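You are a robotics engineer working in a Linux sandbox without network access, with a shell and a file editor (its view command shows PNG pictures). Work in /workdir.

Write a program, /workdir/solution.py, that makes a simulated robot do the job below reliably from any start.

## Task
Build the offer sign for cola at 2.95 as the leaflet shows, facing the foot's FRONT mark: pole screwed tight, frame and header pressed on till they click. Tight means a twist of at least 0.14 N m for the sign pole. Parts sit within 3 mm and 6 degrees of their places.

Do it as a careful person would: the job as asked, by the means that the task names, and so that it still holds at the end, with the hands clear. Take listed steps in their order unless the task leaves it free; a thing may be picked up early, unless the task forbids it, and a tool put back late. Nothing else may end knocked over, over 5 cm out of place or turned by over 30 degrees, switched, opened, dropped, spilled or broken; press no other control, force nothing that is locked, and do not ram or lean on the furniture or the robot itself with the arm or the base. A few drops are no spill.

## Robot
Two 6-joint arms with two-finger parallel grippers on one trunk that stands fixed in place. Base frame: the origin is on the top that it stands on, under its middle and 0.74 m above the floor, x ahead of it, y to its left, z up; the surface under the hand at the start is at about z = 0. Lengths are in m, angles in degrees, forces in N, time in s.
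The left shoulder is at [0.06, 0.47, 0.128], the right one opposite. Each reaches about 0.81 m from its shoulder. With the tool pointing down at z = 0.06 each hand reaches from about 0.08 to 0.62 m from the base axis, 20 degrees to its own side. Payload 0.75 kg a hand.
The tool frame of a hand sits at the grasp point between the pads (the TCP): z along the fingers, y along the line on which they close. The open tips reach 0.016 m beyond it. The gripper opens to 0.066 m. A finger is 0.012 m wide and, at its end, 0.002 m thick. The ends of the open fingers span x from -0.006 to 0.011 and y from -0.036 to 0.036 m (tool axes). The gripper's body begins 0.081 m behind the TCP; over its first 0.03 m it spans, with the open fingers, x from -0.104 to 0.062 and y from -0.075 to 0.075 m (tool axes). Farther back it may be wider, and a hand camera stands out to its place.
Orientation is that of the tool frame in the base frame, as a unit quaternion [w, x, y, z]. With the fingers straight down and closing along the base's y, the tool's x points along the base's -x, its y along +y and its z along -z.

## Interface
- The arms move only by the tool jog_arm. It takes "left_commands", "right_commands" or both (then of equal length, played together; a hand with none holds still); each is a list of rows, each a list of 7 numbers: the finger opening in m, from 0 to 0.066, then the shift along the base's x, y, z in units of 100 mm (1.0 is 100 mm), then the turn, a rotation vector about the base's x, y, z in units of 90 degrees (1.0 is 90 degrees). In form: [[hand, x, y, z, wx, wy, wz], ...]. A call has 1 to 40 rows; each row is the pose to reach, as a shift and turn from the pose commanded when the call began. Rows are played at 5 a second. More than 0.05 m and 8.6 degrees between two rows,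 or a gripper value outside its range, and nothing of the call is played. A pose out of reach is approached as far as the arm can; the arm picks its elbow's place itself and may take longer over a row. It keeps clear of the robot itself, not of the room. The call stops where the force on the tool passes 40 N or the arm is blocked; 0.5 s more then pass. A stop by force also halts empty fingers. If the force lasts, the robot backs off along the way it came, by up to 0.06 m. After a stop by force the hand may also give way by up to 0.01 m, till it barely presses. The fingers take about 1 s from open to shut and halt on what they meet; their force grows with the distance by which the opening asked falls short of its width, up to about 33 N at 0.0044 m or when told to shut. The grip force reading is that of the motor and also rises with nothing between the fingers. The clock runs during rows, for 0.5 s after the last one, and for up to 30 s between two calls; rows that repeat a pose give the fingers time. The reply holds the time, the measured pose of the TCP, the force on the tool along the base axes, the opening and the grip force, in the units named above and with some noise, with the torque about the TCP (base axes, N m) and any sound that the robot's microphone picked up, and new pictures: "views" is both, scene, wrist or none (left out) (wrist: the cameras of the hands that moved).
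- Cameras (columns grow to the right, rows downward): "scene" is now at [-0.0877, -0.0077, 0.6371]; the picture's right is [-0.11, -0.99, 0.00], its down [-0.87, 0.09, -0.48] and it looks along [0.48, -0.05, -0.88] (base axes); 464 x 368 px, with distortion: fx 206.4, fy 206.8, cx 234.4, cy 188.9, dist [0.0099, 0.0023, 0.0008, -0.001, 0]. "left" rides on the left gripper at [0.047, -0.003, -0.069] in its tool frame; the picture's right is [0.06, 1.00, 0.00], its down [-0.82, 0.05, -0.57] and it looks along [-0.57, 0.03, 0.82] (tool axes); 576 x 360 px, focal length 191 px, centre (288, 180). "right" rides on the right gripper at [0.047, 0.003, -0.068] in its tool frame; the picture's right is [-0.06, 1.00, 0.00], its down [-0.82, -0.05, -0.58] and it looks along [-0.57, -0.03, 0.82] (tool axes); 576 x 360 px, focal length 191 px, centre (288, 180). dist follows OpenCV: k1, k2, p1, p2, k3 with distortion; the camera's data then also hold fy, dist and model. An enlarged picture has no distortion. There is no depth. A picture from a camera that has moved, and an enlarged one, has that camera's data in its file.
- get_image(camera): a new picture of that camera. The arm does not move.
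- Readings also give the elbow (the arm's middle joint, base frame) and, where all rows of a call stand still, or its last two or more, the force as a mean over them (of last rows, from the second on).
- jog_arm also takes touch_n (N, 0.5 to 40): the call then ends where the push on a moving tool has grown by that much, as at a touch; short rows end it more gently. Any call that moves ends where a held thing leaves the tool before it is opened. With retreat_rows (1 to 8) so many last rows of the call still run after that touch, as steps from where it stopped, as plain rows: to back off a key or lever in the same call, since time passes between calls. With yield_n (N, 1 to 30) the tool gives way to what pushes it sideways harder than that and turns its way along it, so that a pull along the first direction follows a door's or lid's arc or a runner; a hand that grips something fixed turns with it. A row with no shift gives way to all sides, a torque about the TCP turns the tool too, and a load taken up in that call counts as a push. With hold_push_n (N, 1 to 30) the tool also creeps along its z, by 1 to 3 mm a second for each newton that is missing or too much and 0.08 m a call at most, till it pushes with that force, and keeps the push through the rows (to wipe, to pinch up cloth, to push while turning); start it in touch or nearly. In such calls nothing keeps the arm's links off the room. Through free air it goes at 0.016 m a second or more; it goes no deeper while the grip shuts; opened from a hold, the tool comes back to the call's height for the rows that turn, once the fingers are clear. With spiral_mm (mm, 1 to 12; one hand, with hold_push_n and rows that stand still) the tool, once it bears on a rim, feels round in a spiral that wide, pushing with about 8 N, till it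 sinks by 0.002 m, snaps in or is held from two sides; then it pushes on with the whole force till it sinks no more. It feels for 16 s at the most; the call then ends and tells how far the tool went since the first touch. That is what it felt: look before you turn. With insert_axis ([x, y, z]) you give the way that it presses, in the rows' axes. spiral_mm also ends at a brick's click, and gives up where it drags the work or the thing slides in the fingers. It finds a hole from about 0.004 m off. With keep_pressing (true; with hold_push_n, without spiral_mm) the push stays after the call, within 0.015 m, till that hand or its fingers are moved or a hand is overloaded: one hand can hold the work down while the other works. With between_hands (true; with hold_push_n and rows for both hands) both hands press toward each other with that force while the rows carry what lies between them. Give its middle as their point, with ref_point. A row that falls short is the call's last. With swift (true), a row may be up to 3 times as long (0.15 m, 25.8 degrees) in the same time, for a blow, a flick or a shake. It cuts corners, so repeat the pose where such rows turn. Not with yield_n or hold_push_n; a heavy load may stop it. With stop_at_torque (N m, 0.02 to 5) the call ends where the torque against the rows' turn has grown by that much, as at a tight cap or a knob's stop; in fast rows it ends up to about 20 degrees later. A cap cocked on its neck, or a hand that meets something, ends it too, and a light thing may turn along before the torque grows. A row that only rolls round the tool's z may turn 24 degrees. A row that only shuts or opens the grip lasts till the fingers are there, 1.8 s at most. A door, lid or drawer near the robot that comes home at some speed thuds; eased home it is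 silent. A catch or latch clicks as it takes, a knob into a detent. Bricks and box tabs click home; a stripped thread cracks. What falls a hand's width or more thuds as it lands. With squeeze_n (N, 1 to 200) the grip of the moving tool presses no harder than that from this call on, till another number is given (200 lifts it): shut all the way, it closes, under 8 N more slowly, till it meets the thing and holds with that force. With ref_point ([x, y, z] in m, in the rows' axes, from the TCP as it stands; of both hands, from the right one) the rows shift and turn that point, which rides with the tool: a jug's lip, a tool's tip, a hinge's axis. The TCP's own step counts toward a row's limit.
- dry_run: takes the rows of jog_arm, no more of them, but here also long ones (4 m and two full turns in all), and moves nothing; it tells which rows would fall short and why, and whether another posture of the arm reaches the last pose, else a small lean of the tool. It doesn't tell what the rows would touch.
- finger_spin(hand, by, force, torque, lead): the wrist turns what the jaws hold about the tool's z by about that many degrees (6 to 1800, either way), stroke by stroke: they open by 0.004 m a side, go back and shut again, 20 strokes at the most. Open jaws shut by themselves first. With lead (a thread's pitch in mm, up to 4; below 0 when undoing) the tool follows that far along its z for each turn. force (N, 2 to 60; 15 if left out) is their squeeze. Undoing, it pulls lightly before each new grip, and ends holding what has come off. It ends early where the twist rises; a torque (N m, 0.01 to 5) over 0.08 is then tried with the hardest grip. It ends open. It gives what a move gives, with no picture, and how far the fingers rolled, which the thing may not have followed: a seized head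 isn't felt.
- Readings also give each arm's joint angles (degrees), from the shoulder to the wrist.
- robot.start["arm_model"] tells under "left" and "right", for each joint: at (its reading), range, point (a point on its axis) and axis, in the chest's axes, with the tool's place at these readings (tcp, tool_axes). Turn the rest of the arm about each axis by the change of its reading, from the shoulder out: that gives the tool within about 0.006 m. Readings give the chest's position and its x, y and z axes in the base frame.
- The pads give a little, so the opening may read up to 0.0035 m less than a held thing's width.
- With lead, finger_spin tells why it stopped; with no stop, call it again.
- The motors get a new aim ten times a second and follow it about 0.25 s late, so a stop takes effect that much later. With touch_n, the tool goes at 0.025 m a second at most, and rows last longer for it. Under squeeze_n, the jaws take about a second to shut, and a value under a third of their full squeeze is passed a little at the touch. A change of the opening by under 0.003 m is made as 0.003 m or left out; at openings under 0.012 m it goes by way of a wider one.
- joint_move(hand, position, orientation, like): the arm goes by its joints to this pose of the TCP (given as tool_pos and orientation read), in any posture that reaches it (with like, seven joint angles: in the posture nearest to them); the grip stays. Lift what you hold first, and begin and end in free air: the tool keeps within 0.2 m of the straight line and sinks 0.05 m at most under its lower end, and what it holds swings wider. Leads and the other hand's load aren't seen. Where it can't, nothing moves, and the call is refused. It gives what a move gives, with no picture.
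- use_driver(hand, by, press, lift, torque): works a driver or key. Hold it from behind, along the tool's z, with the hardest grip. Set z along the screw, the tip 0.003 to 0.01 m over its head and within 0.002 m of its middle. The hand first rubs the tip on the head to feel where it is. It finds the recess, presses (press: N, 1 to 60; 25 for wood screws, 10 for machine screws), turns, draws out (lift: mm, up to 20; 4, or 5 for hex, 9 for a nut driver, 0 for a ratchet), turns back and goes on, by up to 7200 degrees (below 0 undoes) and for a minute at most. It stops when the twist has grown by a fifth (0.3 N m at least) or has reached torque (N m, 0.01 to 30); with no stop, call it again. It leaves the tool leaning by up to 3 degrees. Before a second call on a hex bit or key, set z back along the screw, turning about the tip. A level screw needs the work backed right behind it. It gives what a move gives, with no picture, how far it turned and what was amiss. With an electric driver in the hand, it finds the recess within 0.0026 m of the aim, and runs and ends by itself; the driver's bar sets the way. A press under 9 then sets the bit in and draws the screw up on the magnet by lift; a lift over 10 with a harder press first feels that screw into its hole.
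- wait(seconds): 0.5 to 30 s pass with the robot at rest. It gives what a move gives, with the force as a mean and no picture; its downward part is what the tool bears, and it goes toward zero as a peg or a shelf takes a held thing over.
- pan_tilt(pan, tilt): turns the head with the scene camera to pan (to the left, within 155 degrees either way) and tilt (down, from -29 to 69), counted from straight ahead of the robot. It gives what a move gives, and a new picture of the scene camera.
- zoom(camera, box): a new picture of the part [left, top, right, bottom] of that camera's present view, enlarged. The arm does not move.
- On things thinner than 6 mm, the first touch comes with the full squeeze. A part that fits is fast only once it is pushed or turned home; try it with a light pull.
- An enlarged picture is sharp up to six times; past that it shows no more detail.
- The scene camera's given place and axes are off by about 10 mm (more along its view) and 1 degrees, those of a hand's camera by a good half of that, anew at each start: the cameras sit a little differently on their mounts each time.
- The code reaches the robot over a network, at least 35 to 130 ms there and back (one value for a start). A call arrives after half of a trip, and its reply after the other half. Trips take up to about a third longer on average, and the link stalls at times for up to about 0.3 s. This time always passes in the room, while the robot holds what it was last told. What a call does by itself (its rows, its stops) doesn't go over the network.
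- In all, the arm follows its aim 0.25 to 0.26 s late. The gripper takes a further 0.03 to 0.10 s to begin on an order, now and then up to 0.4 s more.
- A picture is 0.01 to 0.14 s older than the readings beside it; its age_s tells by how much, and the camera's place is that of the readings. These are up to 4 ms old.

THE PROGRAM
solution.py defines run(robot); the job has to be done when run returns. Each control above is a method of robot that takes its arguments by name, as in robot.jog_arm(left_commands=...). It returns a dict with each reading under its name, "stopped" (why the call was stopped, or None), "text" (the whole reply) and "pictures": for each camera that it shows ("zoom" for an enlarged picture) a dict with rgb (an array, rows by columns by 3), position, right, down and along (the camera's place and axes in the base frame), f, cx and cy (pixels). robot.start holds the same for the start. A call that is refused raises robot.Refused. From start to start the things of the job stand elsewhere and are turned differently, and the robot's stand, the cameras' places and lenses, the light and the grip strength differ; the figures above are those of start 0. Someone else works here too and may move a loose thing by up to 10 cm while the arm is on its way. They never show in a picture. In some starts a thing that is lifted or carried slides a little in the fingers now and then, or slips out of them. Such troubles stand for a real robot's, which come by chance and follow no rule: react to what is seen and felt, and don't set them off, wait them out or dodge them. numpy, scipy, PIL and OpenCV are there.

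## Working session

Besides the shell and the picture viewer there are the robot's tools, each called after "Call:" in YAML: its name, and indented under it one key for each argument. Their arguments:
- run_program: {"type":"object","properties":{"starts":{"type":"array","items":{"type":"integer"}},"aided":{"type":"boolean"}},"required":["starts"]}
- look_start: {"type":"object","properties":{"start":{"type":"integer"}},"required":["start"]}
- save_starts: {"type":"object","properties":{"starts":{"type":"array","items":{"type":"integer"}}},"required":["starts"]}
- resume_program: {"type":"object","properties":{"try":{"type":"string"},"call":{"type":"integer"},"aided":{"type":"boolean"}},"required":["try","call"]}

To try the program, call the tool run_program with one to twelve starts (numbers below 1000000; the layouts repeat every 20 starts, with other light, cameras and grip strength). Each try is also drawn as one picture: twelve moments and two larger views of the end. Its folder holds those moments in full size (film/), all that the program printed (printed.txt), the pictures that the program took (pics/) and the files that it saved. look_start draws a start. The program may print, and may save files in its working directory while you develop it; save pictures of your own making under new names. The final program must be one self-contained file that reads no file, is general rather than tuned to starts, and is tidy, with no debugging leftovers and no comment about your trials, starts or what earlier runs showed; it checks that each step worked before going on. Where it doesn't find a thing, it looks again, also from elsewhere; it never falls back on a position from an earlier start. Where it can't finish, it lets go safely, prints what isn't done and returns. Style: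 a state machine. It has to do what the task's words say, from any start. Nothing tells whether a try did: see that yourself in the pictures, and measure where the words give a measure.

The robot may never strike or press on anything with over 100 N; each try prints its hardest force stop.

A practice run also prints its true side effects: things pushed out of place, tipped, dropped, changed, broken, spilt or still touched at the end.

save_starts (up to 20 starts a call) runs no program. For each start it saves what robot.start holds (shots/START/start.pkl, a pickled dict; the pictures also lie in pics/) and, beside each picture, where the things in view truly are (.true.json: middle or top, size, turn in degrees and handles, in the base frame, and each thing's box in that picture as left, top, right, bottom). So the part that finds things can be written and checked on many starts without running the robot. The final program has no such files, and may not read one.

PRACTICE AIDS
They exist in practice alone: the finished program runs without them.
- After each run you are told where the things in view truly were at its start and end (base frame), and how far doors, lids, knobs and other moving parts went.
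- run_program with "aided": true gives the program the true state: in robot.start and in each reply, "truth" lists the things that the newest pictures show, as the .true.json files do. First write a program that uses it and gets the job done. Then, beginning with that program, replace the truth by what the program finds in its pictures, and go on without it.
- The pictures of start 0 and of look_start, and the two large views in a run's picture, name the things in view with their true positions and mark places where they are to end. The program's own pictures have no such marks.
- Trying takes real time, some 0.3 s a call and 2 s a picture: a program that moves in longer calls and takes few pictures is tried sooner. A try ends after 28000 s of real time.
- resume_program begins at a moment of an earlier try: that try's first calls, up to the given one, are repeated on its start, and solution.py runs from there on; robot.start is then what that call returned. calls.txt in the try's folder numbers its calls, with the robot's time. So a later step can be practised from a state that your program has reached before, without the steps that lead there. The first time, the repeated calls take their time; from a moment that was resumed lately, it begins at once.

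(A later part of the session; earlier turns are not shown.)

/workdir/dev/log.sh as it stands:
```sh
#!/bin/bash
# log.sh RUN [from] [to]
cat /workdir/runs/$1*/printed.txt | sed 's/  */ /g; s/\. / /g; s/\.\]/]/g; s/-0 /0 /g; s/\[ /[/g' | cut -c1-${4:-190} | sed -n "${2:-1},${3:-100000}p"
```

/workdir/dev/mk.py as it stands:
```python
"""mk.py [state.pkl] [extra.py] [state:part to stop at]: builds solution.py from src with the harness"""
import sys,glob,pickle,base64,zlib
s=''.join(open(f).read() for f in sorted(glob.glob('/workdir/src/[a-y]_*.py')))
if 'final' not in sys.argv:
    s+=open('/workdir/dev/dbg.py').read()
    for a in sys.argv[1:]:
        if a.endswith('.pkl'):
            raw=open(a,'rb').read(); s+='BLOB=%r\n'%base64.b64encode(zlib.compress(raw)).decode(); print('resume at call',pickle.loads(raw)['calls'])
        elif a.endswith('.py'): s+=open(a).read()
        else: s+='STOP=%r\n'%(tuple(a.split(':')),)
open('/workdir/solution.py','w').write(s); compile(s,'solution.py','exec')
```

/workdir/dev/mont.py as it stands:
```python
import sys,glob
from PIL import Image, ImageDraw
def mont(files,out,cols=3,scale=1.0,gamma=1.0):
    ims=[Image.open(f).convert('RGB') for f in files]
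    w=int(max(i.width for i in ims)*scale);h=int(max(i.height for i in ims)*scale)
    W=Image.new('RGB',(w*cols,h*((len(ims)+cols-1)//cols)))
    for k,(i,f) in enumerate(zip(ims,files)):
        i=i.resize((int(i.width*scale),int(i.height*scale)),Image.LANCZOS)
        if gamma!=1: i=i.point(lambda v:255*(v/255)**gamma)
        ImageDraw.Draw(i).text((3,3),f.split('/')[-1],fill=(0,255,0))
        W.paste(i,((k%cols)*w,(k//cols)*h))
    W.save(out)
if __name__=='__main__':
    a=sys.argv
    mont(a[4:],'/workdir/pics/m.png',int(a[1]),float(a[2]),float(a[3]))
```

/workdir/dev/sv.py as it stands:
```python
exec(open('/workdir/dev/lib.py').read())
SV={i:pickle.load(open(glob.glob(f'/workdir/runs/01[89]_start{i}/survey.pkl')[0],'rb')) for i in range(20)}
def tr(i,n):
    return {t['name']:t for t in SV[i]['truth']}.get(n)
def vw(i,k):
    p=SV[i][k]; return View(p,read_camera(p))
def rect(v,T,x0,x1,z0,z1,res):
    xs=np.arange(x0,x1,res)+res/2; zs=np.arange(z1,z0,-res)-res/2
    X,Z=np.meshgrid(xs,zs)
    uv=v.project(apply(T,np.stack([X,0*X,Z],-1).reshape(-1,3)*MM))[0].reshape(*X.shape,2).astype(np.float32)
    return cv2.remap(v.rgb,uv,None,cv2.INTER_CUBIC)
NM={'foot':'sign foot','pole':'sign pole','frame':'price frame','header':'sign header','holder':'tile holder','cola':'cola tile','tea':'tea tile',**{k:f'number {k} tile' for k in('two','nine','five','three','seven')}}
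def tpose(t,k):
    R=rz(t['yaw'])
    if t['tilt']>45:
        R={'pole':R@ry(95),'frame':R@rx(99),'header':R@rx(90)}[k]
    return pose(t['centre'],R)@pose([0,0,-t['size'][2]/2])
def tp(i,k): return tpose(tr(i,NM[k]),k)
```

```bash
cd /workdir && export OMP_NUM_THREADS=1 OPENBLAS_NUM_THREADS=1 && mkdir -p dev/sv && for i in 0 1 2 3 4 5 6 7 8 9; do cp runs/018_start$i/survey.pkl dev/sv/$i.pkl; done; sed -i "s#^SV=.*#SV={i:pickle.load(open(f'/workdir/dev/sv/{i}.pkl','rb')) for i in range(10)}#" dev/sv.py && (timeout 560 python3 dev/t_survey.py 0 1 2 3 4 > /tmp/s1 2>&1 & timeout 560 python3 dev/t_survey.py 5 6 7 8 9 > /tmp/s2 2>&1; wait); cat > dev/svsum.py <<'EOF'
import re
rows={};st=''
for l in open('/tmp/s1').read().split('\n')+open('/tmp/s2').read().split('\n'):
    if l.startswith('=='): st=l.split()[-1]; continue
    m=re.match(r'\s+(\w+) \[(.*?)\] best (\S+) q (\S+) next (\S+)',l)
    if m:
        e=[abs(float(v)) for v in m[2].split()]; rows.setdefault(m[1],[]).append((st,max(e[:3]),max(e[3:]),float(m[3]),float(m[3])-float(m[5])))
    elif 'tiles [' not in l and l: print(st,l)
for k,v in rows.items(): print(k,len(v),'pos',max(v,key=lambda r:r[1])[:2],'ang',[(r[0],r[2]) for r in v if r[2]>6],'minbest',min(r[3] for r in v),'margins',sorted((round(r[4],2),r[0]) for r in v)[:3])
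EOF
python3 dev/svsum.py; python3 dev/mk.py
```

```text
leaflet 10 pos ('6', 559.0) ang [('6', 91.0), ('8', 88.0)] minbest 0.0 margins [(0.0, '0'), (0.0, '1'), (0.0, '2')]
foot 10 pos ('2', 16.0) ang [] minbest 1.03 margins [(0.44, '3'), (0.44, '6'), (0.46, '5')]
holder 10 pos ('3', 18.0) ang [] minbest 0.97 margins [(0.32, '4'), (0.33, '9'), (0.36, '0')]
frame 10 pos ('0', 14.0) ang [] minbest 0.88 margins [(0.22, '0'), (0.36, '6'), (0.41, '2')]
header 10 pos ('0', 16.0) ang [] minbest 1.13 margins [(0.47, '3'), (0.48, '7'), (0.53, '0')]
pole 10 pos ('0', 13.0) ang [] minbest 0.62 margins [(0.25, '0'), (0.26, '9'), (0.3, '2')]
```

Call:
run_program:
  starts: [43,44,45,47,48,51]

```text
start 43: the program ran to its end; ended at 1026 s after 605 calls; force stops 0; side effects: none; picture: runs/029_start43/film.png
truly, at the start (base frame, m): sign foot middle [0.263, -0.104, 0.016], turned -92.0 degrees; cola tile middle [0.373, -0.271, 0.043], turned -66.0 degrees; number two tile middle [0.359, -0.377, 0.043], turned -66.0 degrees; number nine tile middle [0.3, -0.379, 0.043], turned -66.0 degrees; number five tile middle [0.318, -0.282, 0.043], turned -66.0 degrees; sign pole middle [0.118, -0.047, 0.013], turned 48.0 degrees; price frame middle [0.275, 0.15, 0.042], turned -90.0 degrees; sign header middle [0.407, 0.133, 0.008], turned -100.0 degrees; number three tile middle [0.276, -0.324, 0.043], turned -66.0 degrees; number seven tile middle [0.338, -0.33, 0.043], turned -66.0 degrees; tea tile middle [0.405, -0.344, 0.043], turned -66.0 degrees; tile holder middle [0.338, -0.33, 0.011], turned -66.0 degrees; leaflet middle [0.595, -0.153, 0.133], turned -90.0 degrees
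truly, at the end (base frame, m): sign foot middle [0.263, -0.104, 0.016], turned -92.0 degrees; cola tile middle [0.265, -0.044, 0.131], turned -92.0 degrees; number two tile middle [0.263, -0.1, 0.131], turned -92.0 degrees; number nine tile middle [0.261, -0.144, 0.131], turned -92.0 degrees; number five tile middle [0.26, -0.181, 0.131], turned -92.0 degrees; sign pole middle [0.263, -0.104, 0.055], turned 159.0 degrees; price frame middle [0.263, -0.104, 0.123], turned -92.0 degrees; sign header middle [0.263, -0.104, 0.176], turned -92.0 degrees; number seven tile middle [0.333, -0.331, 0.043], turned -66.0 degrees; tea tile middle [0.399, -0.346, 0.043], turned -66.0 degrees; number three tile middle [0.27, -0.326, 0.043], turned -66.0 degrees; tile holder middle [0.333, -0.331, 0.011], turned -66.0 degrees; leaflet middle [0.595, -0.153, 0.133], turned -90.0 degrees
3 -2.3  0.2] [-1.   0.   0.4] [-0.7 -1.8  0.4] [-0.2  0.5 -0.5  0.1  0.1  0.2]
    #575 arrive right: [-0.3 -0.8  0.2] [-1.3  0.3 -0.5] [ 0.1  0.  -1.   0.1  0.   0.2]
    #578 right sees foot: q 0.98 off [-0.3  0.9  0.7  0.1 -0.   0.1] chi 0 
    #578 right sees frame: q 0.00 off [0. 0. 0. 0. 0. 0.] chi 0 REJECTED
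    #578 right sees header: q 0.84 off [-0.1 -1.1 -0.6 -0.1 -0.  -0. ] chi 1 
    #581 left sees foot: q 0.99 off [-0.  -0.1  0.  -0.   0.  -0.1] chi 0 
    #581 left sees frame: q 1.01 off [ 0.2 -0.4 -0.2  0.  -0.  -0. ] chi 2 
    #581 left sees header: q 1.09 off [ 0.   0.6  0.3  0.2 -0.3 -0.1] chi 1 
      frame on foot [-0.2 -0.3  1.   0.2  0.   0.1]
    #581 MISPLACED [ 0.9  0.7 12.9  0.2 -0.2 -0.1] in hand [ 2.2  0.2 -2.5 -0.3 -0.6  0. ]
      there? True [ 0.9  0.7 -2.1  0.2 -0.2 -0.1]
    #584 arrive right: [ 0.5 -0.6 -0.5] [1.4 1.  1. ] [ 0.2  0.2 -1.2  0.1  0.1  0. ]
    #585 push -6: off [ 0.7 -0.9  0.7  0.2 -0.3  0.1] F [1.0, 1.7, 15.3]
    #588 right sees foot: q 0.98 off [ 0.4 -0.3  0.3 -0.  -0.1  0.1] chi 0 
    #588 right sees frame: q 0.00 off [0. 0. 0. 0. 0. 0.] chi 0 REJECTED
    #588 right sees header: q 0.86 off [-0.1 -1.  -0.7 -0.1 -0.  -0. ] chi 1 
    #591 left sees foot: q 0.99 off [ 0.1  0.2 -0.   0.  -0.   0. ] chi 0 
    #591 left sees frame: q 1.05 off [ 0.1 -0.1 -0.1  0.1  0.  -0. ] chi 0 
    #591 left sees header: q 1.14 off [ 0.1  0.3  0.4  0.1 -0.6 -0.1] chi 1 
      frame on foot [-0.2 -0.3  1.   0.2  0.   0.1]
    #591 MISPLACED [ 0.7  0.7  1.   0.8  0.2 -0.1] in hand [ 2.   0.4 -2.7 -0.8 -0.6 -0.1]
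== press header #591 t=1002.6 cpu=104 
    #593 push -12: off [ 0.3 -1.1  0.9  0.1 -0.1  0.2] F [2.9, 5.7, 17.8]
    #594 jog_arm t=1008.8 stopped=None | heard: snap
    #594 push -17: off [ 0.5 -0.6  0.5  0.1 -0.2  0.2] F [6.6, 8.5, 25.0]
== check header #597 t=1013.8 cpu=104 
    #600 right sees foot: q 0.88 off [-0.8 -0.2  0.4 -0.1  0.  -0.1] chi 0 
    #600 right sees frame: q 0.54 off [ 1.  -0.1  0.1  0.   0.5  0.2] chi 8 
    #600 right sees header: q 0.98 off [-0.8 -0.2 -0.4  0.1 -0.5  0.1] chi 2 
    #603 left sees foot: q 0.99 off [-0.8  0.1 -0.1  0.   0.  -0. ] chi 1 
    #603 left sees frame: q 1.05 off [-0.6  0.4  0.2 -0.  -0.  -0.2] chi 2 
    #603 left sees header: q 1.11 off [ 0.5  0.2  0.8 -0.1 -0.3  0. ] chi 2 
      frame on foot [-0.2 -0.2  1.   0.2  0.   0.2]
    #603 MISPLACED [-0.2 -0.2  0.6  0.6 -0.1  0.1]  [-0.2 -0.2  0.6  0.6 -0.1  0.1]
== finish  #603 t=1016.8 cpu=106 
The sign is built.

start 44: the program ran to its end; ended at 743 s after 389 calls; force stops 0; side effects: none; picture: runs/029_start44/film.png
truly, at the start (base frame, m): sign foot middle [0.222, 0.062, 0.016], turned -104.0 degrees; cola tile middle [0.258, -0.166, 0.043], turned -66.0 degrees; number two tile middle [0.246, -0.273, 0.043], turned -66.0 degrees; number nine tile middle [0.187, -0.275, 0.043], turned -66.0 degrees; number five tile middle [0.203, -0.178, 0.043], turned -66.0 degrees; sign pole middle [0.189, 0.22, 0.013], turned -60.0 degrees; price frame middle [0.302, 0.277, 0.042], turned -84.0 degrees; sign header middle [0.384, 0.297, 0.019], turned -73.0 degrees; tea tile middle [0.291, -0.239, 0.043], turned -66.0 degrees; number seven tile middle [0.225, -0.225, 0.043], turned -66.0 degrees; leaflet middle [0.567, 0.152, 0.133], turned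 -97.0 degrees; number three tile middle [0.162, -0.221, 0.043], turned -66.0 degrees; tile holder middle [0.225, -0.225, 0.011], turned -66.0 degrees
truly, at the end (base frame, m): sign foot middle [0.216, 0.07, 0.016], turned -108.0 degrees; cola tile middle [0.412, 0.458, 0.002], turned 153.0 degrees; number two tile middle [0.246, -0.272, 0.043], turned -66.0 degrees; number nine tile middle [0.187, -0.275, 0.043], turned -66.0 degrees; number five tile middle [0.203, -0.178, 0.043], turned -66.0 degrees; sign pole middle [0.216, 0.07, 0.055], turned 165.0 degrees; price frame middle [0.216, 0.07, 0.123], turned -107.0 degrees; sign header middle [0.384, 0.297, 0.019], turned -73.0 degrees; tea tile middle [0.292, -0.239, 0.043], turned -66.0 degrees; number seven tile middle [0.225, -0.225, 0.043], turned -66.0 degrees; tile holder middle [0.225, -0.225, 0.011], turned -66.0 degrees; number three tile middle [0.162, -0.221, 0.043], turned -66.0 degrees; leaflet middle [0.567, 0.152, 0.133], turned -97.0 degrees
ola #345 t=635.7 cpu=55 left pad [ 3.8 -0.  56.3] z [ 1. -0.  0.] x [ 0. -0. -1.] open 24
    #351 left sees foot: q 0.00 off [0. 0. 0. 0. 0. 0.] chi 0 REJECTED
    #351 left sees frame: q 0.00 off [0. 0. 0. 0. 0. 0.] chi 0 REJECTED
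    #351 left sees cola: q 0.89 off [-0.4 -1.4 -2.   0.3 -0.  -0. ] chi 1 
    #354 right sees foot: q 0.00 off [0. 0. 0. 0. 0. 0.] chi 0 REJECTED
    #354 right sees frame: q 0.93 off [ 0.5 -0.1 -0.3 -0.  -0.1 -0.1] chi 0 
    #354 right sees cola: q 0.90 off [ 0.3 -0.1  0.1 -0.1 -0.1 -0.1] chi 0 
      frame on foot [ 0.1 -0.   0.6  0.2 -0.  -0. ]
    #354 MISPLACED [-6.8  0.3 72.  -1.1  2.8  1.9] in hand [ 24.5   0.1 -56.7  -0.1  61.4   0.1]
Setback in mount: the cola cannot be put in as it is held.
== recover cola #354 t=650.8 cpu=56 
== survey cola #358 t=666.1 cpu=56 
== mount cola #358 t=666.1 cpu=56 left pad [ 3.8 -0.  56.5] z [ 1. -0.  0.] x [ 0. -0. -1.] open 24
    #364 left sees foot: q 0.00 off [0. 0. 0. 0. 0. 0.] chi 0 REJECTED
    #364 left sees frame: q 0.00 off [0. 0. 0. 0. 0. 0.] chi 0 REJECTED
    #364 left sees cola: q 0.89 off [-0.5 -1.5 -1.7  0.3 -0.  -0. ] chi 1 
    #367 right sees foot: q 0.00 off [0. 0. 0. 0. 0. 0.] chi 0 REJECTED
    #367 right sees frame: q 0.86 off [-0.2  0.3  0.3 -0.   0.   0. ] chi 0 
    #367 right sees cola: q 0.89 off [-0.1  0.1 -0.1 -0.1  0.  -0. ] chi 0 
      frame on foot [ 0.1 -0.   0.6  0.2 -0.  -0. ]
    #367 MISPLACED [-6.2  0.5 72.1 -1.2  2.6  1.8] in hand [ 24.7   0.  -56.7  -0.   61.4   0. ]
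Setback in mount: the cola cannot be put in as it is held.
== recover cola #367 t=681.3 cpu=58 
== survey cola #371 t=696.6 cpu=58 
== mount cola #371 t=696.6 cpu=58 left pad [ 3.7 -0.  56.7] z [1. 0. 0.] x [ 0. -0. -1.] open 24
    #377 left sees foot: q 0.00 off [0. 0. 0. 0. 0. 0.] chi 0 REJECTED
    #377 left sees frame: q 0.00 off [0. 0. 0. 0. 0. 0.] chi 0 REJECTED
    #377 left sees cola: q 0.90 off [-0.4 -1.4 -1.5  0.4 -0.1 -0. ] chi 1 
    #380 right sees foot: q 0.00 off [0. 0. 0. 0. 0. 0.] chi 0 REJECTED
    #380 right sees frame: q 0.93 off [ 0.2 -0.  -0.2  0.  -0.1  0.1] chi 0 
    #380 right sees cola: q 0.93 off [-0.4 -0.3  0.1 -0.1  0.   0.1] chi 0 
      frame on foot [ 0.1 -0.   0.6  0.2 -0.  -0. ]
    #380 MISPLACED [-6.6 -0.9 71.5 -1.2  2.6  1.7] in hand [ 24.8   0.  -56.8   0.   61.5   0. ]
Setback in mount: the cola cannot be put in as it is held.
== give_up cola #380 t=711.7 cpu=59 
== finish cola #388 t=739.2 cpu=60 
Not done: cola, two, nine, five, header.

start 45: the program ran to its end; ended at 1021 s after 578 calls; force stops 0; side effects: none; picture: runs/029_start45/film.png
truly, at the start (base frame, m): sign foot middle [0.357, 0.014, 0.016], turned -72.0 degrees; cola tile middle [0.407, -0.184, 0.043], turned -89.0 degrees; number two tile middle [0.354, -0.277, 0.043], turned -89.0 degrees; number nine tile middle [0.298, -0.256, 0.043], turned -89.0 degrees; number five tile middle [0.352, -0.173, 0.043], turned -89.0 degrees; sign pole middle [0.371, 0.165, 0.013], turned -76.0 degrees; price frame middle [0.251, 0.253, 0.042], turned -85.0 degrees; sign header middle [0.374, 0.347, 0.019], turned -74.0 degrees; number seven tile middle [0.353, -0.225, 0.043], turned -89.0 degrees; number three tile middle [0.297,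 -0.196, 0.043], turned -89.0 degrees; tea tile middle [0.408, -0.264, 0.043], turned -89.0 degrees; tile holder middle [0.353, -0.225, 0.011], turned -89.0 degrees; leaflet middle [0.666, -0.049, 0.133], turned -98.0 degrees
truly, at the end (base frame, m): sign foot middle [0.351, 0.021, 0.016], turned -75.0 degrees; cola tile middle [0.335, 0.079, 0.131], turned -75.0 degrees; number two tile middle [0.35, 0.026, 0.131], turned -75.0 degrees; number nine tile middle [0.362, -0.017, 0.131], turned -75.0 degrees; number five tile middle [0.371, -0.054, 0.131], turned -75.0 degrees; sign pole middle [0.351, 0.021, 0.055], turned -155.0 degrees; price frame middle [0.351, 0.021, 0.123], turned -75.0 degrees; sign header middle [0.351, 0.021, 0.176], turned -75.0 degrees; tea tile middle [0.398, -0.268, 0.043], turned -89.0 degrees; number seven tile middle [0.342, -0.229, 0.043], turned -89.0 degrees; tile holder middle [0.342, -0.229, 0.011], turned -90.0 degrees; number three tile middle [0.285, -0.2, 0.043], turned -90.0 degrees
3 
      frame on foot [-0.1 -0.3  0.9  0.3 -0.  -0.1]
    #546 MISPLACED [-2.3 -0.   9.1 -0.1  0.3  0.2] in hand [-0.3 -0.2  1.9  0.3  0.5  0.1]
      there? False [-2.3 -0.  -5.9 -0.1  0.3  0.2]
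    #550 arrive left: [ 1.4  0.3 -0.2] [-0.6 -1.4 -0.3] [-1.6 -1.6  1.2] [ 0.3 -0.3  0.   0.2 -0.  -0.1]
    #553 left sees foot: q 0.98 off [ 0.1 -0.4 -0.1 -0.  -0.  -0.1] chi 0 
    #553 left sees frame: q 0.02 off [ 0.2  0.   0.  -0.   0.1 -0. ] chi 0 REJECTED
    #553 left sees header: q 0.88 off [ 0.1 -0.8 -1.5 -1.4 -0.4  0.1] chi 2 
    #556 right sees foot: q 0.00 off [0. 0. 0. 0. 0. 0.] chi 0 REJECTED
    #556 right sees frame: q 1.06 off [-0.1  0.1 -0.   0.  -0.   0. ] chi 0 
    #556 right sees header: q 0.93 off [ 0.1  0.4  0.4  0.9  0.3 -0.1] chi 1 
      frame on foot [-0.1 -0.3  0.9  0.3 -0.  -0.1]
    #556 MISPLACED [-0.1 -0.5 14.1 -0.   0.2 -0.1] in hand [-0.3 -0.1  2.2  0.2  0.5  0. ]
      there? True [-0.1 -0.5 -0.9 -0.   0.2 -0.1]
    #560 arrive left: [1.7 0.3 0.8] [ 1.4 -0.1 -0. ] [-0.8  0.6 -0.3] [ 0.1  0.   0.8  0.  -0.  -0.2]
    #561 push -6: off [ 0.8  0.7  0.8 -0.1 -0.1 -0.2] F [3.3, -3.2, 11.9]
    #562 wait t=1000.7 stopped=None | heard: snap
    #564 left sees foot: q 0.98 off [-0.4  0.2  0.   0.1  0.1 -0.1] chi 0 
    #564 left sees frame: q 0.00 off [0. 0. 0. 0. 0. 0.] chi 0 REJECTED
    #564 left sees header: q 0.88 off [ 0.2 -0.8 -1.3 -1.5 -0.4  0. ] chi 2 
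    #567 right sees foot: q 0.00 off [0. 0. 0. 0. 0. 0.] chi 0 REJECTED
    #567 right sees frame: q 1.01 off [-0.1  0.1 -0.1 -0.1 -0.1  0.5] chi 1 
    #567 right sees header: q 1.14 off [-0.7  0.8  0.2  0.9  0.1  0.1] chi 1 
      frame on foot [-0.1 -0.3  0.9  0.3 -0.   0.3]
    #567 MISPLACED [-0.1  1.3  0.1  0.  -0.3 -0.4] in hand [-0.7 -0.1  2.2  0.3  0.5 -0. ]
== press header #567 t=1002.4 cpu=108 
== check header #570 t=1008.1 cpu=108 
    #573 left sees foot: q 0.96 off [ 0.1  0.4  0.1  0.1 -0.  -0.2] chi 0 
    #573 left sees frame: q 0.69 off [ 0.9  0.2  0.2 -0.1  0.5 -0.4] chi 5 
    #573 left sees header: q 0.91 off [-0.1 -0.6  0.6 -0.2 -0.   0.1] chi 1 
    #576 right sees foot: q 0.00 off [0. 0. 0. 0. 0. 0.] chi 0 REJECTED
    #576 right sees frame: q 1.02 off [-1.1 -0.6  0.1 -0.  -0.   0.4] chi 4 
    #576 right sees header: q 1.20 off [ 0.1 -0.3 -0.3  0.1 -0.   0. ] chi 0 
      frame on foot [-0.  -0.2  0.9  0.3 -0.   0. ]
    #576 MISPLACED [ 0.3 -0.1  0.3 -0.2 -0.  -0. ]  [ 0.3 -0.1  0.3 -0.2 -0.  -0. ]
== finish  #576 t=1011.3 cpu=110 
The sign is built.

start 47: the program crashed; ended at 20 s after 15 calls; force stops 0; side effects: none; picture: runs/029_start47/film.png
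truly, at the start (base frame, m): sign foot middle [0.322, -0.061, 0.016], turned 36.0 degrees; cola tile middle [0.459, -0.259, 0.043], turned -110.0 degrees; number two tile middle [0.375, -0.326, 0.043], turned -110.0 degrees; number nine tile middle [0.331, -0.286, 0.043], turned -110.0 degrees; number five tile middle [0.412, -0.228, 0.043], turned -110.0 degrees; sign pole middle [0.203, 0.084, 0.013], turned -136.0 degrees; price frame middle [0.325, 0.2, 0.042], turned -90.0 degrees; sign header middle [0.418, 0.182, 0.008], turned -67.0 degrees; number seven tile middle [0.393, -0.277, 0.043], turned -110.0 degrees; number three tile middle [0.352, -0.23, 0.043], turned -110.0 degrees; tea tile middle [0.431, -0.334, 0.043], turned -110.0 degrees; tile holder middle [0.393, -0.277, 0.011], turned -110.0 degrees; leaflet middle [0.654, -0.041, 0.133], turned -91.0 degrees
truly, at the end (base frame, m): sign foot middle [0.322, -0.061, 0.016], turned 36.0 degrees; cola tile middle [0.459, -0.259, 0.043], turned -110.0 degrees; number two tile middle [0.375, -0.326, 0.043], turned -110.0 degrees; number nine tile middle [0.331, -0.286, 0.043], turned -110.0 degrees; number five tile middle [0.412, -0.228, 0.043], turned -110.0 degrees; sign pole middle [0.203, 0.084, 0.013], turned -136.0 degrees; price frame middle [0.325, 0.2, 0.042], turned -90.0 degrees; sign header middle [0.418, 0.182, 0.008], turned -67.0 degrees; tea tile middle [0.431, -0.334, 0.043], turned -110.0 degrees; number seven tile middle [0.393, -0.277, 0.043], turned -110.0 degrees; tile holder middle [0.393, -0.277, 0.011], turned -110.0 degrees; number three tile middle [0.352, -0.23, 0.043], turned -110.0 degrees
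    #2 left sees left fingers: q 0.92 off [  1.5   2.3 -11.6  -0.2   0.1  -0.4] chi 6 
    #4 right sees right fingers: q 0.94 off [-0.  -6.7  2.  -0.   0.2 -0.5] chi 2 
== survey pole #4 t=2.4 cpu=1 
Traceback (most recent call last):
  File "solution.py", line 1861, in run
    else: Job(robot).run()
          ~~~~~~~~~~~~~~^^
  File "solution.py", line 1416, in run
    state = getattr(self, state)()
  File "solution.py", line 1854, in g
    return f(self)
  File "solution.py", line 1443, in survey
    if not self.finder.find(self.unknown[0]) and self.unknown[0] not in self.world.things:
           ~~~~~~~~~~~~~~~~^^^^^^^^^^^^^^^^^
  File "solution.py", line 1095, in find
    return any(search(camera) for camera in self.lookouts())
  File "solution.py", line 1095, in <genexpr>
    return any(search(camera) for camera in self.lookouts())
               ~~~~~~^^^^^^^^
  File "solution.py", line 1098, in find_leaflet
    view = self.cell.view(camera, self.cell.picture(camera, np.vstack([AREA, AREA + [0.2, 0, 0.3]]), 0), "leaflet")
  File "solution.py", line 974, in view
    if camera in world.lineage(name):
                 ~~~~~~~~~~~~~^^^^^^
  File "solution.py", line 594, in lineage
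    return [name] + ([] if name in HANDS else self.lineage(self.things[name].parent))
                                                           ~~~~~~~~~~~^^^^^^
KeyError: 'leaflet'

start 48: the program ran to its end; ended at 954 s after 551 calls; force stops 0; side effects: none; picture: runs/029_start48/film.png
truly, at the start (base frame, m): sign foot middle [0.232, -0.095, 0.016], turned 167.0 degrees; cola tile middle [0.409, -0.353, 0.043], turned -108.0 degrees; number two tile middle [0.328, -0.423, 0.043], turned -108.0 degrees; number nine tile middle [0.283, -0.385, 0.043], turned -108.0 degrees; number five tile middle [0.361, -0.324, 0.043], turned -108.0 degrees; sign pole middle [0.175, 0.049, 0.013], turned -95.0 degrees; price frame middle [0.325, 0.1, 0.042], turned -90.0 degrees; sign header middle [0.446, 0.075, 0.008], turned 68.0 degrees; number three tile middle [0.302, -0.328, 0.043], turned -108.0 degrees; number seven tile middle [0.344, -0.373, 0.043], turned -108.0 degrees; tea tile middle [0.384, -0.429, 0.043], turned -108.0 degrees; tile holder middle [0.344, -0.373, 0.011], turned -108.0 degrees; leaflet middle [0.627, -0.068, 0.133], turned -88.0 degrees
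truly, at the end (base frame, m): sign foot middle [0.231, -0.096, 0.016], turned 167.0 degrees; cola tile middle [0.29, -0.109, 0.131], turned 167.0 degrees; number two tile middle [0.236, -0.097, 0.131], turned 167.0 degrees; number nine tile middle [0.193, -0.088, 0.131], turned 167.0 degrees; number five tile middle [0.156, -0.08, 0.131], turned 167.0 degrees; sign pole middle [0.231, -0.096, 0.055], turned -163.0 degrees; price frame middle [0.231, -0.096, 0.123], turned 167.0 degrees; sign header middle [0.231, -0.096, 0.176], turned 168.0 degrees; tea tile middle [0.374, -0.43, 0.043], turned -108.0 degrees; number seven tile middle [0.335, -0.375, 0.043], turned -109.0 degrees; number three tile middle [0.292, -0.329, 0.043], turned -109.0 degrees; tile holder middle [0.335, -0.375, 0.011], turned -109.0 degrees
rive right: [ 0.7  1.9 -3.8] [ 0.5 -0.4  0.1  0.1  0.1 -0.2]
    #519 arrive right: [ 0.3 -1.  -0.3] [0.4 0.9 0.5] [-0.1 -0.4  0.3  0.2 -0.1  0.2]
    #522 right sees foot: q 0.99 off [ 0.3 -0.1  0.6 -0.  -0.1  0.1] chi 0 
    #522 right sees frame: q 0.86 off [ 0.  -0.1 -0.   0.   0.  -0. ] chi 0 
    #522 right sees header: q 0.80 off [ 0.  -0.4  0.5 -0.2 -0.5 -0.1] chi 2 
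    #525 left sees foot: q 0.00 off [0. 0. 0. 0. 0. 0.] chi 0 REJECTED
    #525 left sees frame: q 0.77 off [ 0.4  1.   0.4 -0.1  0.   0. ] chi 3 
    #525 left sees header: q 0.91 off [ 0.1 -1.1 -0.4  0.2  0.2 -0. ] chi 3 
      frame on foot [ 0.1 -0.1  0.5  0.1 -0.   0.3]
    #525 MISPLACED [-0.3  0.6 13.1  0.4  0.2  0. ] in hand [ 1.1  0.8  0.3 -1.7 -0.3 -0.5]
      there? True [-0.3  0.6 -1.9  0.4  0.2  0. ]
    #530 arrive right: [-0.8  0.7  0.1] [ 0.6  0.8 -0.9] [-1.  -1.5 -0. ] [ 0.5  0.7 -1. ] [-0.3 -0.2  0.3 -0.2 -0.1 -0.1]
    #531 push -6: off [-0.2  0.1  1.3 -0.2  0.   0.2] F [0.4, 1.8, 11.7]
    #534 right sees foot: q 0.99 off [-0.1  0.5  0.4  0.1 -0.   0.1] chi 0 
    #534 right sees frame: q 0.94 off [ 0.1  0.1 -0.  -0.   0.  -0.1] chi 0 
    #534 right sees header: q 0.80 off [ 0.2  0.1  0.1  0.2 -0.4 -0.2] chi 2 
    #537 left sees foot: q 0.00 off [0. 0. 0. 0. 0. 0.] chi 0 REJECTED
    #537 left sees frame: q 0.87 off [ 0.1  0.   0.3 -0.   0.   0. ] chi 1 
    #537 left sees header: q 1.08 off [-0.7 -0.6  0.1  0.1  0.4  0.1] chi 2 
      frame on foot [ 0.1 -0.1  0.5  0.1 -0.   0.2]
    #537 MISPLACED [ 0.5  0.3  1.3  0.1 -0.   0.2] in hand [ 0.8  0.7 -0.1 -1.5 -0.4 -0.3]
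== press header #537 t=929.5 cpu=98 
    #539 push -12: off [-0.3 -0.   1.   0.  -0.1  0.2] F [0.0, 0.5, 17.4]
    #540 jog_arm t=935.2 stopped=None | heard: snap
    #540 push -17: off [-0.1  0.4  0.2  0.   0.   0.2] F [1.4, 6.2, 26.5]
== check header #543 t=940.3 cpu=98 
    #546 right sees foot: q 0.76 off [-0.   0.2  0.3  0.   0.  -0.2] chi 0 
    #546 right sees frame: q 0.96 off [ 0.1  0.  -0.2 -0.   0.   0.2] chi 0 
    #546 right sees header: q 0.94 off [0.8 0.3 1.5 0.1 0.2 0.1] chi 2 
    #549 left sees foot: q 0.00 off [0. 0. 0. 0. 0. 0.] chi 0 REJECTED
    #549 left sees frame: q 0.88 off [ 0.1  0.6  0.1 -0.  -0.  -0. ] chi 1 
    #549 left sees header: q 1.12 off [-0.5 -0.5 -0.8  0.  -0.   0. ] chi 2 
      frame on foot [ 0.1 -0.1  0.5  0.1 -0.   0.4]
    #549 MISPLACED [ 0.3 -0.3  0.1 -0.2 -0.   0.2]  [ 0.3 -0.3  0.1 -0.2 -0.   0.2]
== finish  #549 t=943.3 cpu=100 
The sign is built.

start 51: the program ran to its end; ended at 650 s after 352 calls; force stops 0; side effects: none; picture: runs/029_start51/film.png
truly, at the start (base frame, m): sign foot middle [0.322, -0.021, 0.016], turned -115.0 degrees; cola tile middle [0.388, -0.25, 0.043], turned -98.0 degrees; number two tile middle [0.32, -0.333, 0.043], turned -98.0 degrees; number nine tile middle [0.269, -0.304, 0.043], turned -98.0 degrees; number five tile middle [0.335, -0.23, 0.043], turned -98.0 degrees; sign pole middle [0.286, 0.137, 0.013], turned 125.0 degrees; price frame middle [0.269, 0.279, 0.008], turned 98.0 degrees; sign header middle [0.424, 0.214, 0.019], turned -83.0 degrees; number seven tile middle [0.328, -0.282, 0.043], turned -98.0 degrees; number three tile middle [0.277, -0.244, 0.043], turned -98.0 degrees; tea tile middle [0.376, -0.329, 0.043], turned -98.0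 degrees; tile holder middle [0.328, -0.282, 0.011], turned -98.0 degrees; leaflet middle [0.604, -0.091, 0.133], turned -90.0 degrees
truly, at the end (base frame, m): sign foot middle [0.322, -0.022, 0.016], turned -115.0 degrees; cola tile middle [0.347, 0.033, 0.131], turned -115.0 degrees; number two tile middle [0.317, -0.334, 0.043], turned -98.0 degrees; number nine tile middle [0.268, -0.304, 0.043], turned -98.0 degrees; number five tile middle [0.334, -0.231, 0.043], turned -98.0 degrees; sign pole middle [0.322, -0.022, 0.055], turned 57.0 degrees; price frame middle [0.322, -0.022, 0.123], turned -115.0 degrees; sign header middle [0.424, 0.214, 0.019], turned -83.0 degrees; tea tile middle [0.375, -0.33, 0.043], turned -98.0 degrees; number seven tile middle [0.326, -0.282, 0.043], turned -98.0 degrees; tile holder middle [0.326, -0.282, 0.011], turned -98.0 degrees; number three tile middle [0.276, -0.245, 0.043], turned -98.0 degrees
ined two by scene: best 0.26 next 0.26 at [ 471.2 -699.5    0.2] z [1. 0. 0.]
    #320 scene sees two: q 0.63 off [ 0.  -0.   0.3 -0.2  0.3  0. ] chi 0 
    examined two by scene: best 0.62 next 0.62 at [-147.5  133.8    2.4] z [-0.  1. -0.]
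== pick two #320 t=547.7 cpu=81 left pad [ 0.  7. 20.] z [ 0. -1.  0.] x [ 0.  0. -1.] open 52
    #323 left sees two: q 0.72 off [-2.2  1.3  2.  -0.4  0.3 -0.3] chi 1 
    examined two by left: best 0.70 next 0.70 at [-203.7  149.4   11.8] z [ 1.  0. -0.]
== pick two #323 t=570.8 cpu=88 left pad [ 0.  7. 20.] z [ 0. -1.  0.] x [0. 0. 1.] open 52
    #326 left sees two: q 0.52 off [-0.   0.  -1.1  0.1 -0.   0. ] chi 0 
    examined two by left: best 0.55 next 0.54 at [-139.7  184.5    0.9] z [-1. -0. -0.]
    #329 left sees two: q 0.50 off [ 0.2 -4.6  0.6  0.8  0.4  0.1] chi 13 REJECTED
Setback in pick: the two is not where it was.
== recover two #329 t=589.7 cpu=93 
== survey two #331 t=598.5 cpu=94 
    #334 scene sees two: q 0.60 off [-0.   0.1  0.3 -0.3  0.2  0. ] chi 0 
    examined two by scene: best 0.62 next 0.58 at [-147.3  133.8    2.4] z [-0.  1. -0.]
== pick two #334 t=598.5 cpu=107 left pad [ 0.  7. 20.] z [ 0. -1.  0.] x [ 0.  0. -1.] open 52
    #337 left sees two: q 0.64 off [ 0.1  0.1  6.3 -0.6  0.  -0.1] chi 5 
    examined two by left: best 0.64 next 0.64 at [-207.6  153.8    8.9] z [ 1.  0. -0.]
    #340 left sees two: q 0.38 off [-0.2  3.6  0.5 -0.4 -0.2  0. ] chi 9 REJECTED
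Setback in pick: the two is not where it was.
== recover two #340 t=626.5 cpu=113 
== survey two #342 t=634.0 cpu=113 
    examined two by scene: best 0.28 next 0.28 at [379.9 707.3   1.9] z [1. 0. 0.]
    examined two by scene: best 0.27 next 0.27 at [437.8 706.    3.6] z [-1. -0. -0.]
    #352 scene sees two: q 0.79 off [-0.  -0.4  0.6 -0.1  0.4 -0. ] chi 1 
    examined two by scene: best 0.78 next 0.78 at [-142.9 -365.4    3.4] z [-0.  1. -0.]
Setback in choose: there is no way to bring the two to its place.
== recover two #352 t=650.1 cpu=131 
== survey two #352 t=650.1 cpu=131 
Setback in choose: there is no way to bring the two to its place.
== recover two #352 t=650.1 cpu=131 
== survey two #352 t=650.1 cpu=131 
Setback in choose: there is no way to bring the two to its place.
== recover two #352 t=650.1 cpu=131 
== survey two #352 t=650.1 cpu=131 
Setback in choose: there is no way to bring the two to its place.
== give_up two #352 t=650.1 cpu=132 
== finish two #352 t=650.1 cpu=132 
Not done: two, nine, five, header.
```

```bash
cd /workdir && python3 dev/sum.py 029 | cut -c1-900; bash dev/log.sh 029_start44 1 100000 160 | awk '/== pick cola/{f=1} f' | grep -v "q 0.00" | head -48
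```

```text
===== 029_start43 arrivals 41 tries 143 of 7: 6 
 pole#20l <#65 r:foot q0.85 [0.5 -0.4 -1.3 0 0 -0.1] > p0:z10.5/12N p0:z-0.5/2N p-3:z-0.4/5N 
 frame#166l HO p-6:z0.7/11N snap p-12:z0.3/19N 
 cola#263r p0:z-0.3/1N p-3:z-0.2/7N 
 two#327r p0:z-0.5/2N p-3:z-0.4/11N 
 nine#390r p0:z-0.3/3N p-3:z0.2/7N 
 five#453r p0:z-0.3/2N p-3:z-0.1/7N 
 header#516l HO <#537 l:header q0.84 [1 -2.9 -4.5 -0.4 5.1 -3.3] SLID from q 0.68> p-6:z0.7/15N p-12:z0.9/18N snap p-17:z0.5/25N t=1016.8 {The sign is built.}
===== 029_start44 arrivals 19 tries 80 of 7: 5 
 pole#22l p0:z1.3/1N p-3:z0/4N 
 frame#162l p-6:z10.9/31N snap p-12:z0.3/21N 
 cola#231l {Setback in mount: the cola is not where it was.} RECOVER#270 {Setback in mount: the cola is not where it was.} RECOVER#302 {Setback in mount: the cola cannot be put in as it is held.} RECOVER#315 {Setback in mount: the cola cannot be put in as it is held.} RECOVER#328 {Setback in mount: the cola cannot be put in as it is held.} RECOVER#341 {Setback in mount: the cola cannot be put in as it is held.} RECOVER#354 {Setback in mount: the cola cannot be put in as it is held.} RECOVER#367 {Setback in mount: the cola cannot be put in as it is held.} GIVE_UP#380 t=739.2 {Not done: cola, two, nine, five, header.}
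===== 029_start45 arrivals 37 tries 142 of 7: 8 
 pole#23l p0:z0.5/3N p-3:z0/7N 
 frame#169l snap p-6:z-0.3/10N 
 cola#221r HO p0:z-0.8/2N p-3:z-0.4/10N 
 two#312r p0:z2.1/2N p-3:z0.8/-2N 
 nine#376r <#421 l:nine q0.71 [0.3 1.2 -7.5 1.6 0.4 0.1] SLID from q 0.47> p0:z-7.2/1N p-3:z-0.2/10N 
 five#451r p0:z-2.1/2N p-3:z-0.1/10N 
 header#507l p-6:z0.8/12N snap t=1011.3 {The sign is built.}
===== 029_start47 arrivals 0 tries 0 of 7: 0 {KeyError: 'leaflet'}
===== 029_start48 arrivals 36 tries 104 of 7: 3 
 pole#21r <#59 l:foot q0.74 [0.1 1.2 -1.3 0 0 0 ] > p0:z-0.6/2N p-3:z-0.5/4N 
 frame#135l HO p-6:z0.5/14N p-12:z1.5/18N snap p-17:z0.6/24N 
 cola#221r p0:z-0.4/2N p-3:z-0.2/4N 
 two#286r p0:z-0.7/1N p-3:z0.2/10N 
 nine#346r p0:z-0.8/3N p-3:z-0.2/12N 
 five#407r p0:z-1.7/2N p-3:z-0.1/7N 
 header#465l HO p-6:z1.3/12N p-12:z1/17N snap p-17:z0.2/26N t=943.3 {The sign is built.}
===== 029_start51 arrivals 21 tries 43 of 7: 0 
 pole#22l HO p0:z0.7/2N p-3:z-0.2/9N 
 frame#157l HO p-6:z0.6/14N p-12:z1.5/18N snap p-17:z1/23N 
 cola#237r p0:z-0.6/2N p-3:z0.2/5N 
 two#293r {Setback in pick: the two is not where it was.} RECOVER#304 
 two#308r {Setback in pick: the two is not where it was.} RECOVER#312 
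 two#320l 
 two#323l {Setback in pick: the two is not where it was.} RECOVER#329 
 two#334l {Setback in pick: the two is not where it was.} RECOVER#340 {Setback in choose: there is no way to bring the two to its place.} RECOVER#352 {Setback in choose: there is no way to bring the two to its place.} RECOVER#352 {Setback in choose: there is no way to bring the two to its place.} RECOVER#352 {Setback in choose: there is no way to bring the two to its place.} GIVE_UP#352 t=650.1 {Not done: two, nine, five, header.}
== pick cola #231 t=403.1 cpu=38 left pad [0 0 60] z [0.5 0 -0.9] x [-0.9 0 -0.5] open 24
 #235 left sees holder: q 0.84 off [-2 1.9 1.1 -0.2 0.1 -0.5] chi 0 
 #235 left sees cola: q 0.98 off [-0.1 0.2 0 0 -0.1 0 ] chi 0 
 #238 left sees cola: q 0.98 off [-0.9 0.4 -0.4 0.1 0.1 0 ] chi 1 
 there? False [3.9 -2.1 -22.1 0.2 2.5 0.4]
 #241 arrive left: [0.9 0.1 2.3] [-0.2 0.8 2.8] [-0.9 -0.8 -0.6 0.3 0.4 0.3]
 #243 left sees cola: q 0.96 off [-0.2 0.8 -0.5 0.2 0.1 0 ] chi 0 
 there? True [-1.3 -1 -0.7 0.2 0.4 0.1]
 #245 left shut on 2.8 force 32.9
 #248 left sees cola: q 0.77 off [-0.7 1.5 -0.1 0.4 0.1 0.1] chi 0 
== mount cola #248 t=430.3 cpu=39 left pad [2.1 0 60.8] z [0.5 0 -0.9] x [-0.9 0 -0.5] open 24
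 #254 left sees foot: q 1.18 off [0.1 -1 0.4 -0.1 0.2 -0.2] chi 0 
 #254 left sees frame: q 0.81 off [0.1 0.5 1.4 0 -0.3 -0.1] chi 2 
 #254 left sees cola: q 0.77 off [0.5 1.2 0 0 -0.4 0.1] chi 2 
 #257 right sees frame: q 0.92 off [-0.4 0.6 0.3 0.1 0.2 0.1] chi 0 
 #257 right sees cola: q 0.91 off [-1 0.5 -1.1 -1 0.1 0.6] chi 3 
 frame on foot [0.2 -0.1 0.5 0.2 0 -0.1]
 #257 MISPLACED [-7.6 -0.9 75.2 -0.1 1.3 1.2] in hand [0.9 0.4 0.7 -0.5 -0.4 0 ]
 #259 arrive left: [-3.4 -0.3 -0.2] [0.1 -0.2 -1.1 0 0.1 0 ]
 #261 arrive left: [6.3 -1.7 4.4] [-0.2 0.1 1.7 0.1 -0.4 0.1]
 #264 left sees foot: q 1.18 off [-0.2 0.1 -0.8 0.1 0.1 0 ] chi 0 
 #264 left sees frame: q 0.81 off [0.2 0.3 0.8 0 0 0 ] chi 1 
 #264 left sees cola: q 0.32 off [1.3 4.3 1.1 2.6 -0.8 -0.1] chi 4 REJECTED
 #267 right sees frame: q 0.90 off [0.3 -0.1 0 -0.2 0.1 -0.1] chi 2 
 #267 right sees cola: q 0.19 off [-2.5 -8.2 0.6 -4.8 1.6 -0.1] chi 12 REJECTED
 #270 scene sees foot: q 1.10 off [-4.3 -1.1 0.1 0.1 0.2 0.5] chi 2 
 #270 scene sees frame: q 1.07 off [-0.1 0.1 0.5 -0.1 0.3 0.1] chi 0 
 #270 scene sees cola: q 0.23 off [0.3 -0.9 0.2 -0.6 0 -0.1] chi 1 REJECTED
Setback in mount: the cola is not where it was.
== recover cola #270 t=459.7 cpu=44 
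== survey cola #274 t=475.2 cpu=44 
== mount cola #274 t=475.2 cpu=44 left pad [2.5 0.1 61.7] z [0.5 0 -0.9] x [-0.9 0 -0.5] open 24
 #280 left sees foot: q 1.18 off [-0.3 -0.6 -0.2 0 0.2 0.1] chi 0 
 #280 left sees frame: q 0.78 off [0.3 0.7 1.5 0 0 0.3] chi 4 
 #280 left sees cola: q 0.86 off [6.4 21.2 12.6 21.2 -6.3 0 ] chi 8 
 #283 right sees frame: q 0.92 off [-1 -0.8 0.2 0.2 0 0 ] chi 0 
 #283 right sees cola: q 0.74 off [1.6 9.5 2.5 12.7 -4 0.1] chi 8 
 frame on foot [0.1 0 0.6 0.2 0 0 ]
 #283 MISPLACED [-36.4 5.1 91 -0.4 29.8 0.3] in hand [19.8 0.1 -23.8 -0.4 28.3 -0.2]
 #290 arrive left: [-5.7 -0.1 0.2] [-5.7 2.2 -10.7] [0.3 -1.2 -0.4] [-0.4 -1 0.4] [0.9 -0.1 -0.4] [-0.2 -1.8 -0.3] [0.4 0.8 -0.5 -0.2 -0.2 0.2]
 #293 arrive left: [4.2 0.3 8 ] [3 0 2.6] [0.2 0 -0.8 0 0.4 0.4]
 #296 left sees frame: q 0.52 off [-1 0.5 -0.5 0.1 0 -0.1] chi 0 
 #296 left sees cola: q 0.38 off [1.1 3 -0.1 0.9 -0.2 -0.4] chi 5 REJECTED
 #299 right sees frame: q 0.89 off [0.5 -0.1 0 -0.1 0.1 -0.1] chi 3 
 #299 right sees cola: q 0.33 off [-1.8 -5.5 -2.8 -0.7 0 -0.1] chi 11 REJECTED
 #302 scene sees foot: q 1.11 off [-1 -0.4 0 0.1 0.2 0 ] chi 1 
 #302 scene sees frame: q 1.05 off [-0.4 0 0.4 -0.1 0.1 0.4] chi 1 
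 #302 scene sees cola: q 0.28 off [0.2 0.5 0.3 -0.4 0 -0.2] chi 0 REJECTED
```

```bash
cd /workdir && bash dev/log.sh 029_start51 1 100000 160 | awk '/== pick two/{f=1} f' | grep -v "q 0.00" | head -32; ls runs/029_start47 runs/029_start47/pics; cat runs/029_start47/calls.txt | cut -c1-150
```

```text
== pick two #293 t=504.9 cpu=59 right pad [0 0 60] z [-0.5 0 -0.9] x [0.9 0 -0.5] open 24
 #297 right sees holder: q 0.87 off [0.3 1.2 -0.3 -0.2 -0.1 -0.4] chi 0 
 #297 right sees two: q 0.83 off [0.1 -0.1 -0.2 0.2 -0.2 0 ] chi 0 
 #300 right sees two: q 0.88 off [-0.2 -0.4 -0.7 0.1 -0.1 0 ] chi 1 
 there? False [1.4 7.9 -27.8 3.1 0.6 0.7]
 #302 arrive right: [2.8 9.6 -0.1] [0.8 0.5 -0.3 0.5 -0.2 0.1]
 #304 right sees two: q 0.29 off [-0.1 -0.4 -0.3 -0.2 -0.1 0.2] chi 0 REJECTED
Setback in pick: the two is not where it was.
== recover two #304 t=520.5 cpu=60 
== survey two #306 t=526.3 cpu=60 
 #308 scene sees holder: q 0.75 off [0 0 -0.3 -0.4 0.5 0 ] chi 1 
 examined holder by scene: best 0.96 next 0.75 at [329.1 -282.2 -0.3] z [0 0 1]
== pick two #308 t=526.3 cpu=62 right pad [0 0 60] z [-0.5 0 -0.9] x [0.9 0 -0.5] open 24
 #312 right sees holder: q 0.85 off [0.1 7.6 0.4 0 0 0.5] chi 1 
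 #312 right sees two: q 0.38 off [-0.2 0.1 0 -0.1 -0.2 -0.1] chi 0 REJECTED
Setback in pick: the two is not where it was.
== recover two #312 t=534.3 cpu=62 
== survey two #314 t=540.2 cpu=62 
 examined two by scene: best 0.26 next 0.26 at [471.2 -699.5 0.2] z [1 0 0]
 #320 scene sees two: q 0.63 off [0 0 0.3 -0.2 0.3 0 ] chi 0 
 examined two by scene: best 0.62 next 0.62 at [-147.5 133.8 2.4] z [0 1 -0]
== pick two #320 t=547.7 cpu=81 left pad [0 7 20] z [0 -1 0] x [0 0 -1] open 52
 #323 left sees two: q 0.72 off [-2.2 1.3 2 -0.4 0.3 -0.3] chi 1 
 examined two by left: best 0.70 next 0.70 at [-203.7 149.4 11.8] z [1 0 -0]
== pick two #323 t=570.8 cpu=88 left pad [0 7 20] z [0 -1 0] x [0 0 1] open 52
 #326 left sees two: q 0.52 off [0 0 -1.1 0.1 0 0 ] chi 0 
 examined two by left: best 0.55 next 0.54 at [-139.7 184.5 0.9] z [-1 0 -0]
 #329 left sees two: q 0.50 off [0.2 -4.6 0.6 0.8 0.4 0.1] chi 13 REJECTED
Setback in pick: the two is not where it was.
== recover two #329 t=589.7 cpu=93 
== survey two #331 t=598.5 cpu=94 
 #334 scene sees two: q 0.60 off [0 0.1 0.3 -0.3 0.2 0 ] chi 0 
runs/029_start47:
calls.txt
film
film.png
fit_002_left fingers.pkl
fit_002_left_left_fingers.jpg
fit_004_right fingers.pkl
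fit_004_right_right_fingers.jpg
pics
printed.txt
solution.py
state_004_survey_pole.pkl

runs/029_start47/pics:
000_left.json
000_left.png
000_right.json
000_right.png
000_scene.json
000_scene.png
002_zoom.json
002_zoom.png
004_zoom.json
004_zoom.png
008_zoom.json
008_zoom.png
009_scene.json
009_scene.png
010_zoom.json
010_zoom.png
011_scene.json
011_scene.png
012_zoom.json
012_zoom.png
013_scene.json
013_scene.png
014_zoom.json
014_zoom.png
016_zoom.json
016_zoom.png
1 1.1 s wait
2 1.2 s zoom
3 2.4 s wait
4 2.6 s zoom
5 6.2 s jog_arm
6 8.3 s jog_arm
7 8.4 s zoom
8 10.9 s pan_tilt
9 11.0 s zoom
10 13.8 s pan_tilt
11 13.9 s zoom
12 16.4 s pan_tilt
13 16.5 s zoom
14 20.3 s jog_arm
15 20.4 s zoom
```

```bash
cd /workdir && R=runs/029_start47/pics; python3 dev/mont.py 3 0.9 1.0 $R/008_zoom.png $R/014_zoom.png $R/016_zoom.png runs/029_start51/fit_300*two.jpg runs/029_start51/fit_304*two.jpg runs/029_start51/fit_312*two.jpg; cp pics/m.png pics/m1.png; R=runs/029_start44; python3 dev/mont.py 1 0.9 1.0 $R/fit_257*cola.jpg $R/fit_267*cola.jpg $R/fit_299*cola.jpg
```

```text
(no output)
```

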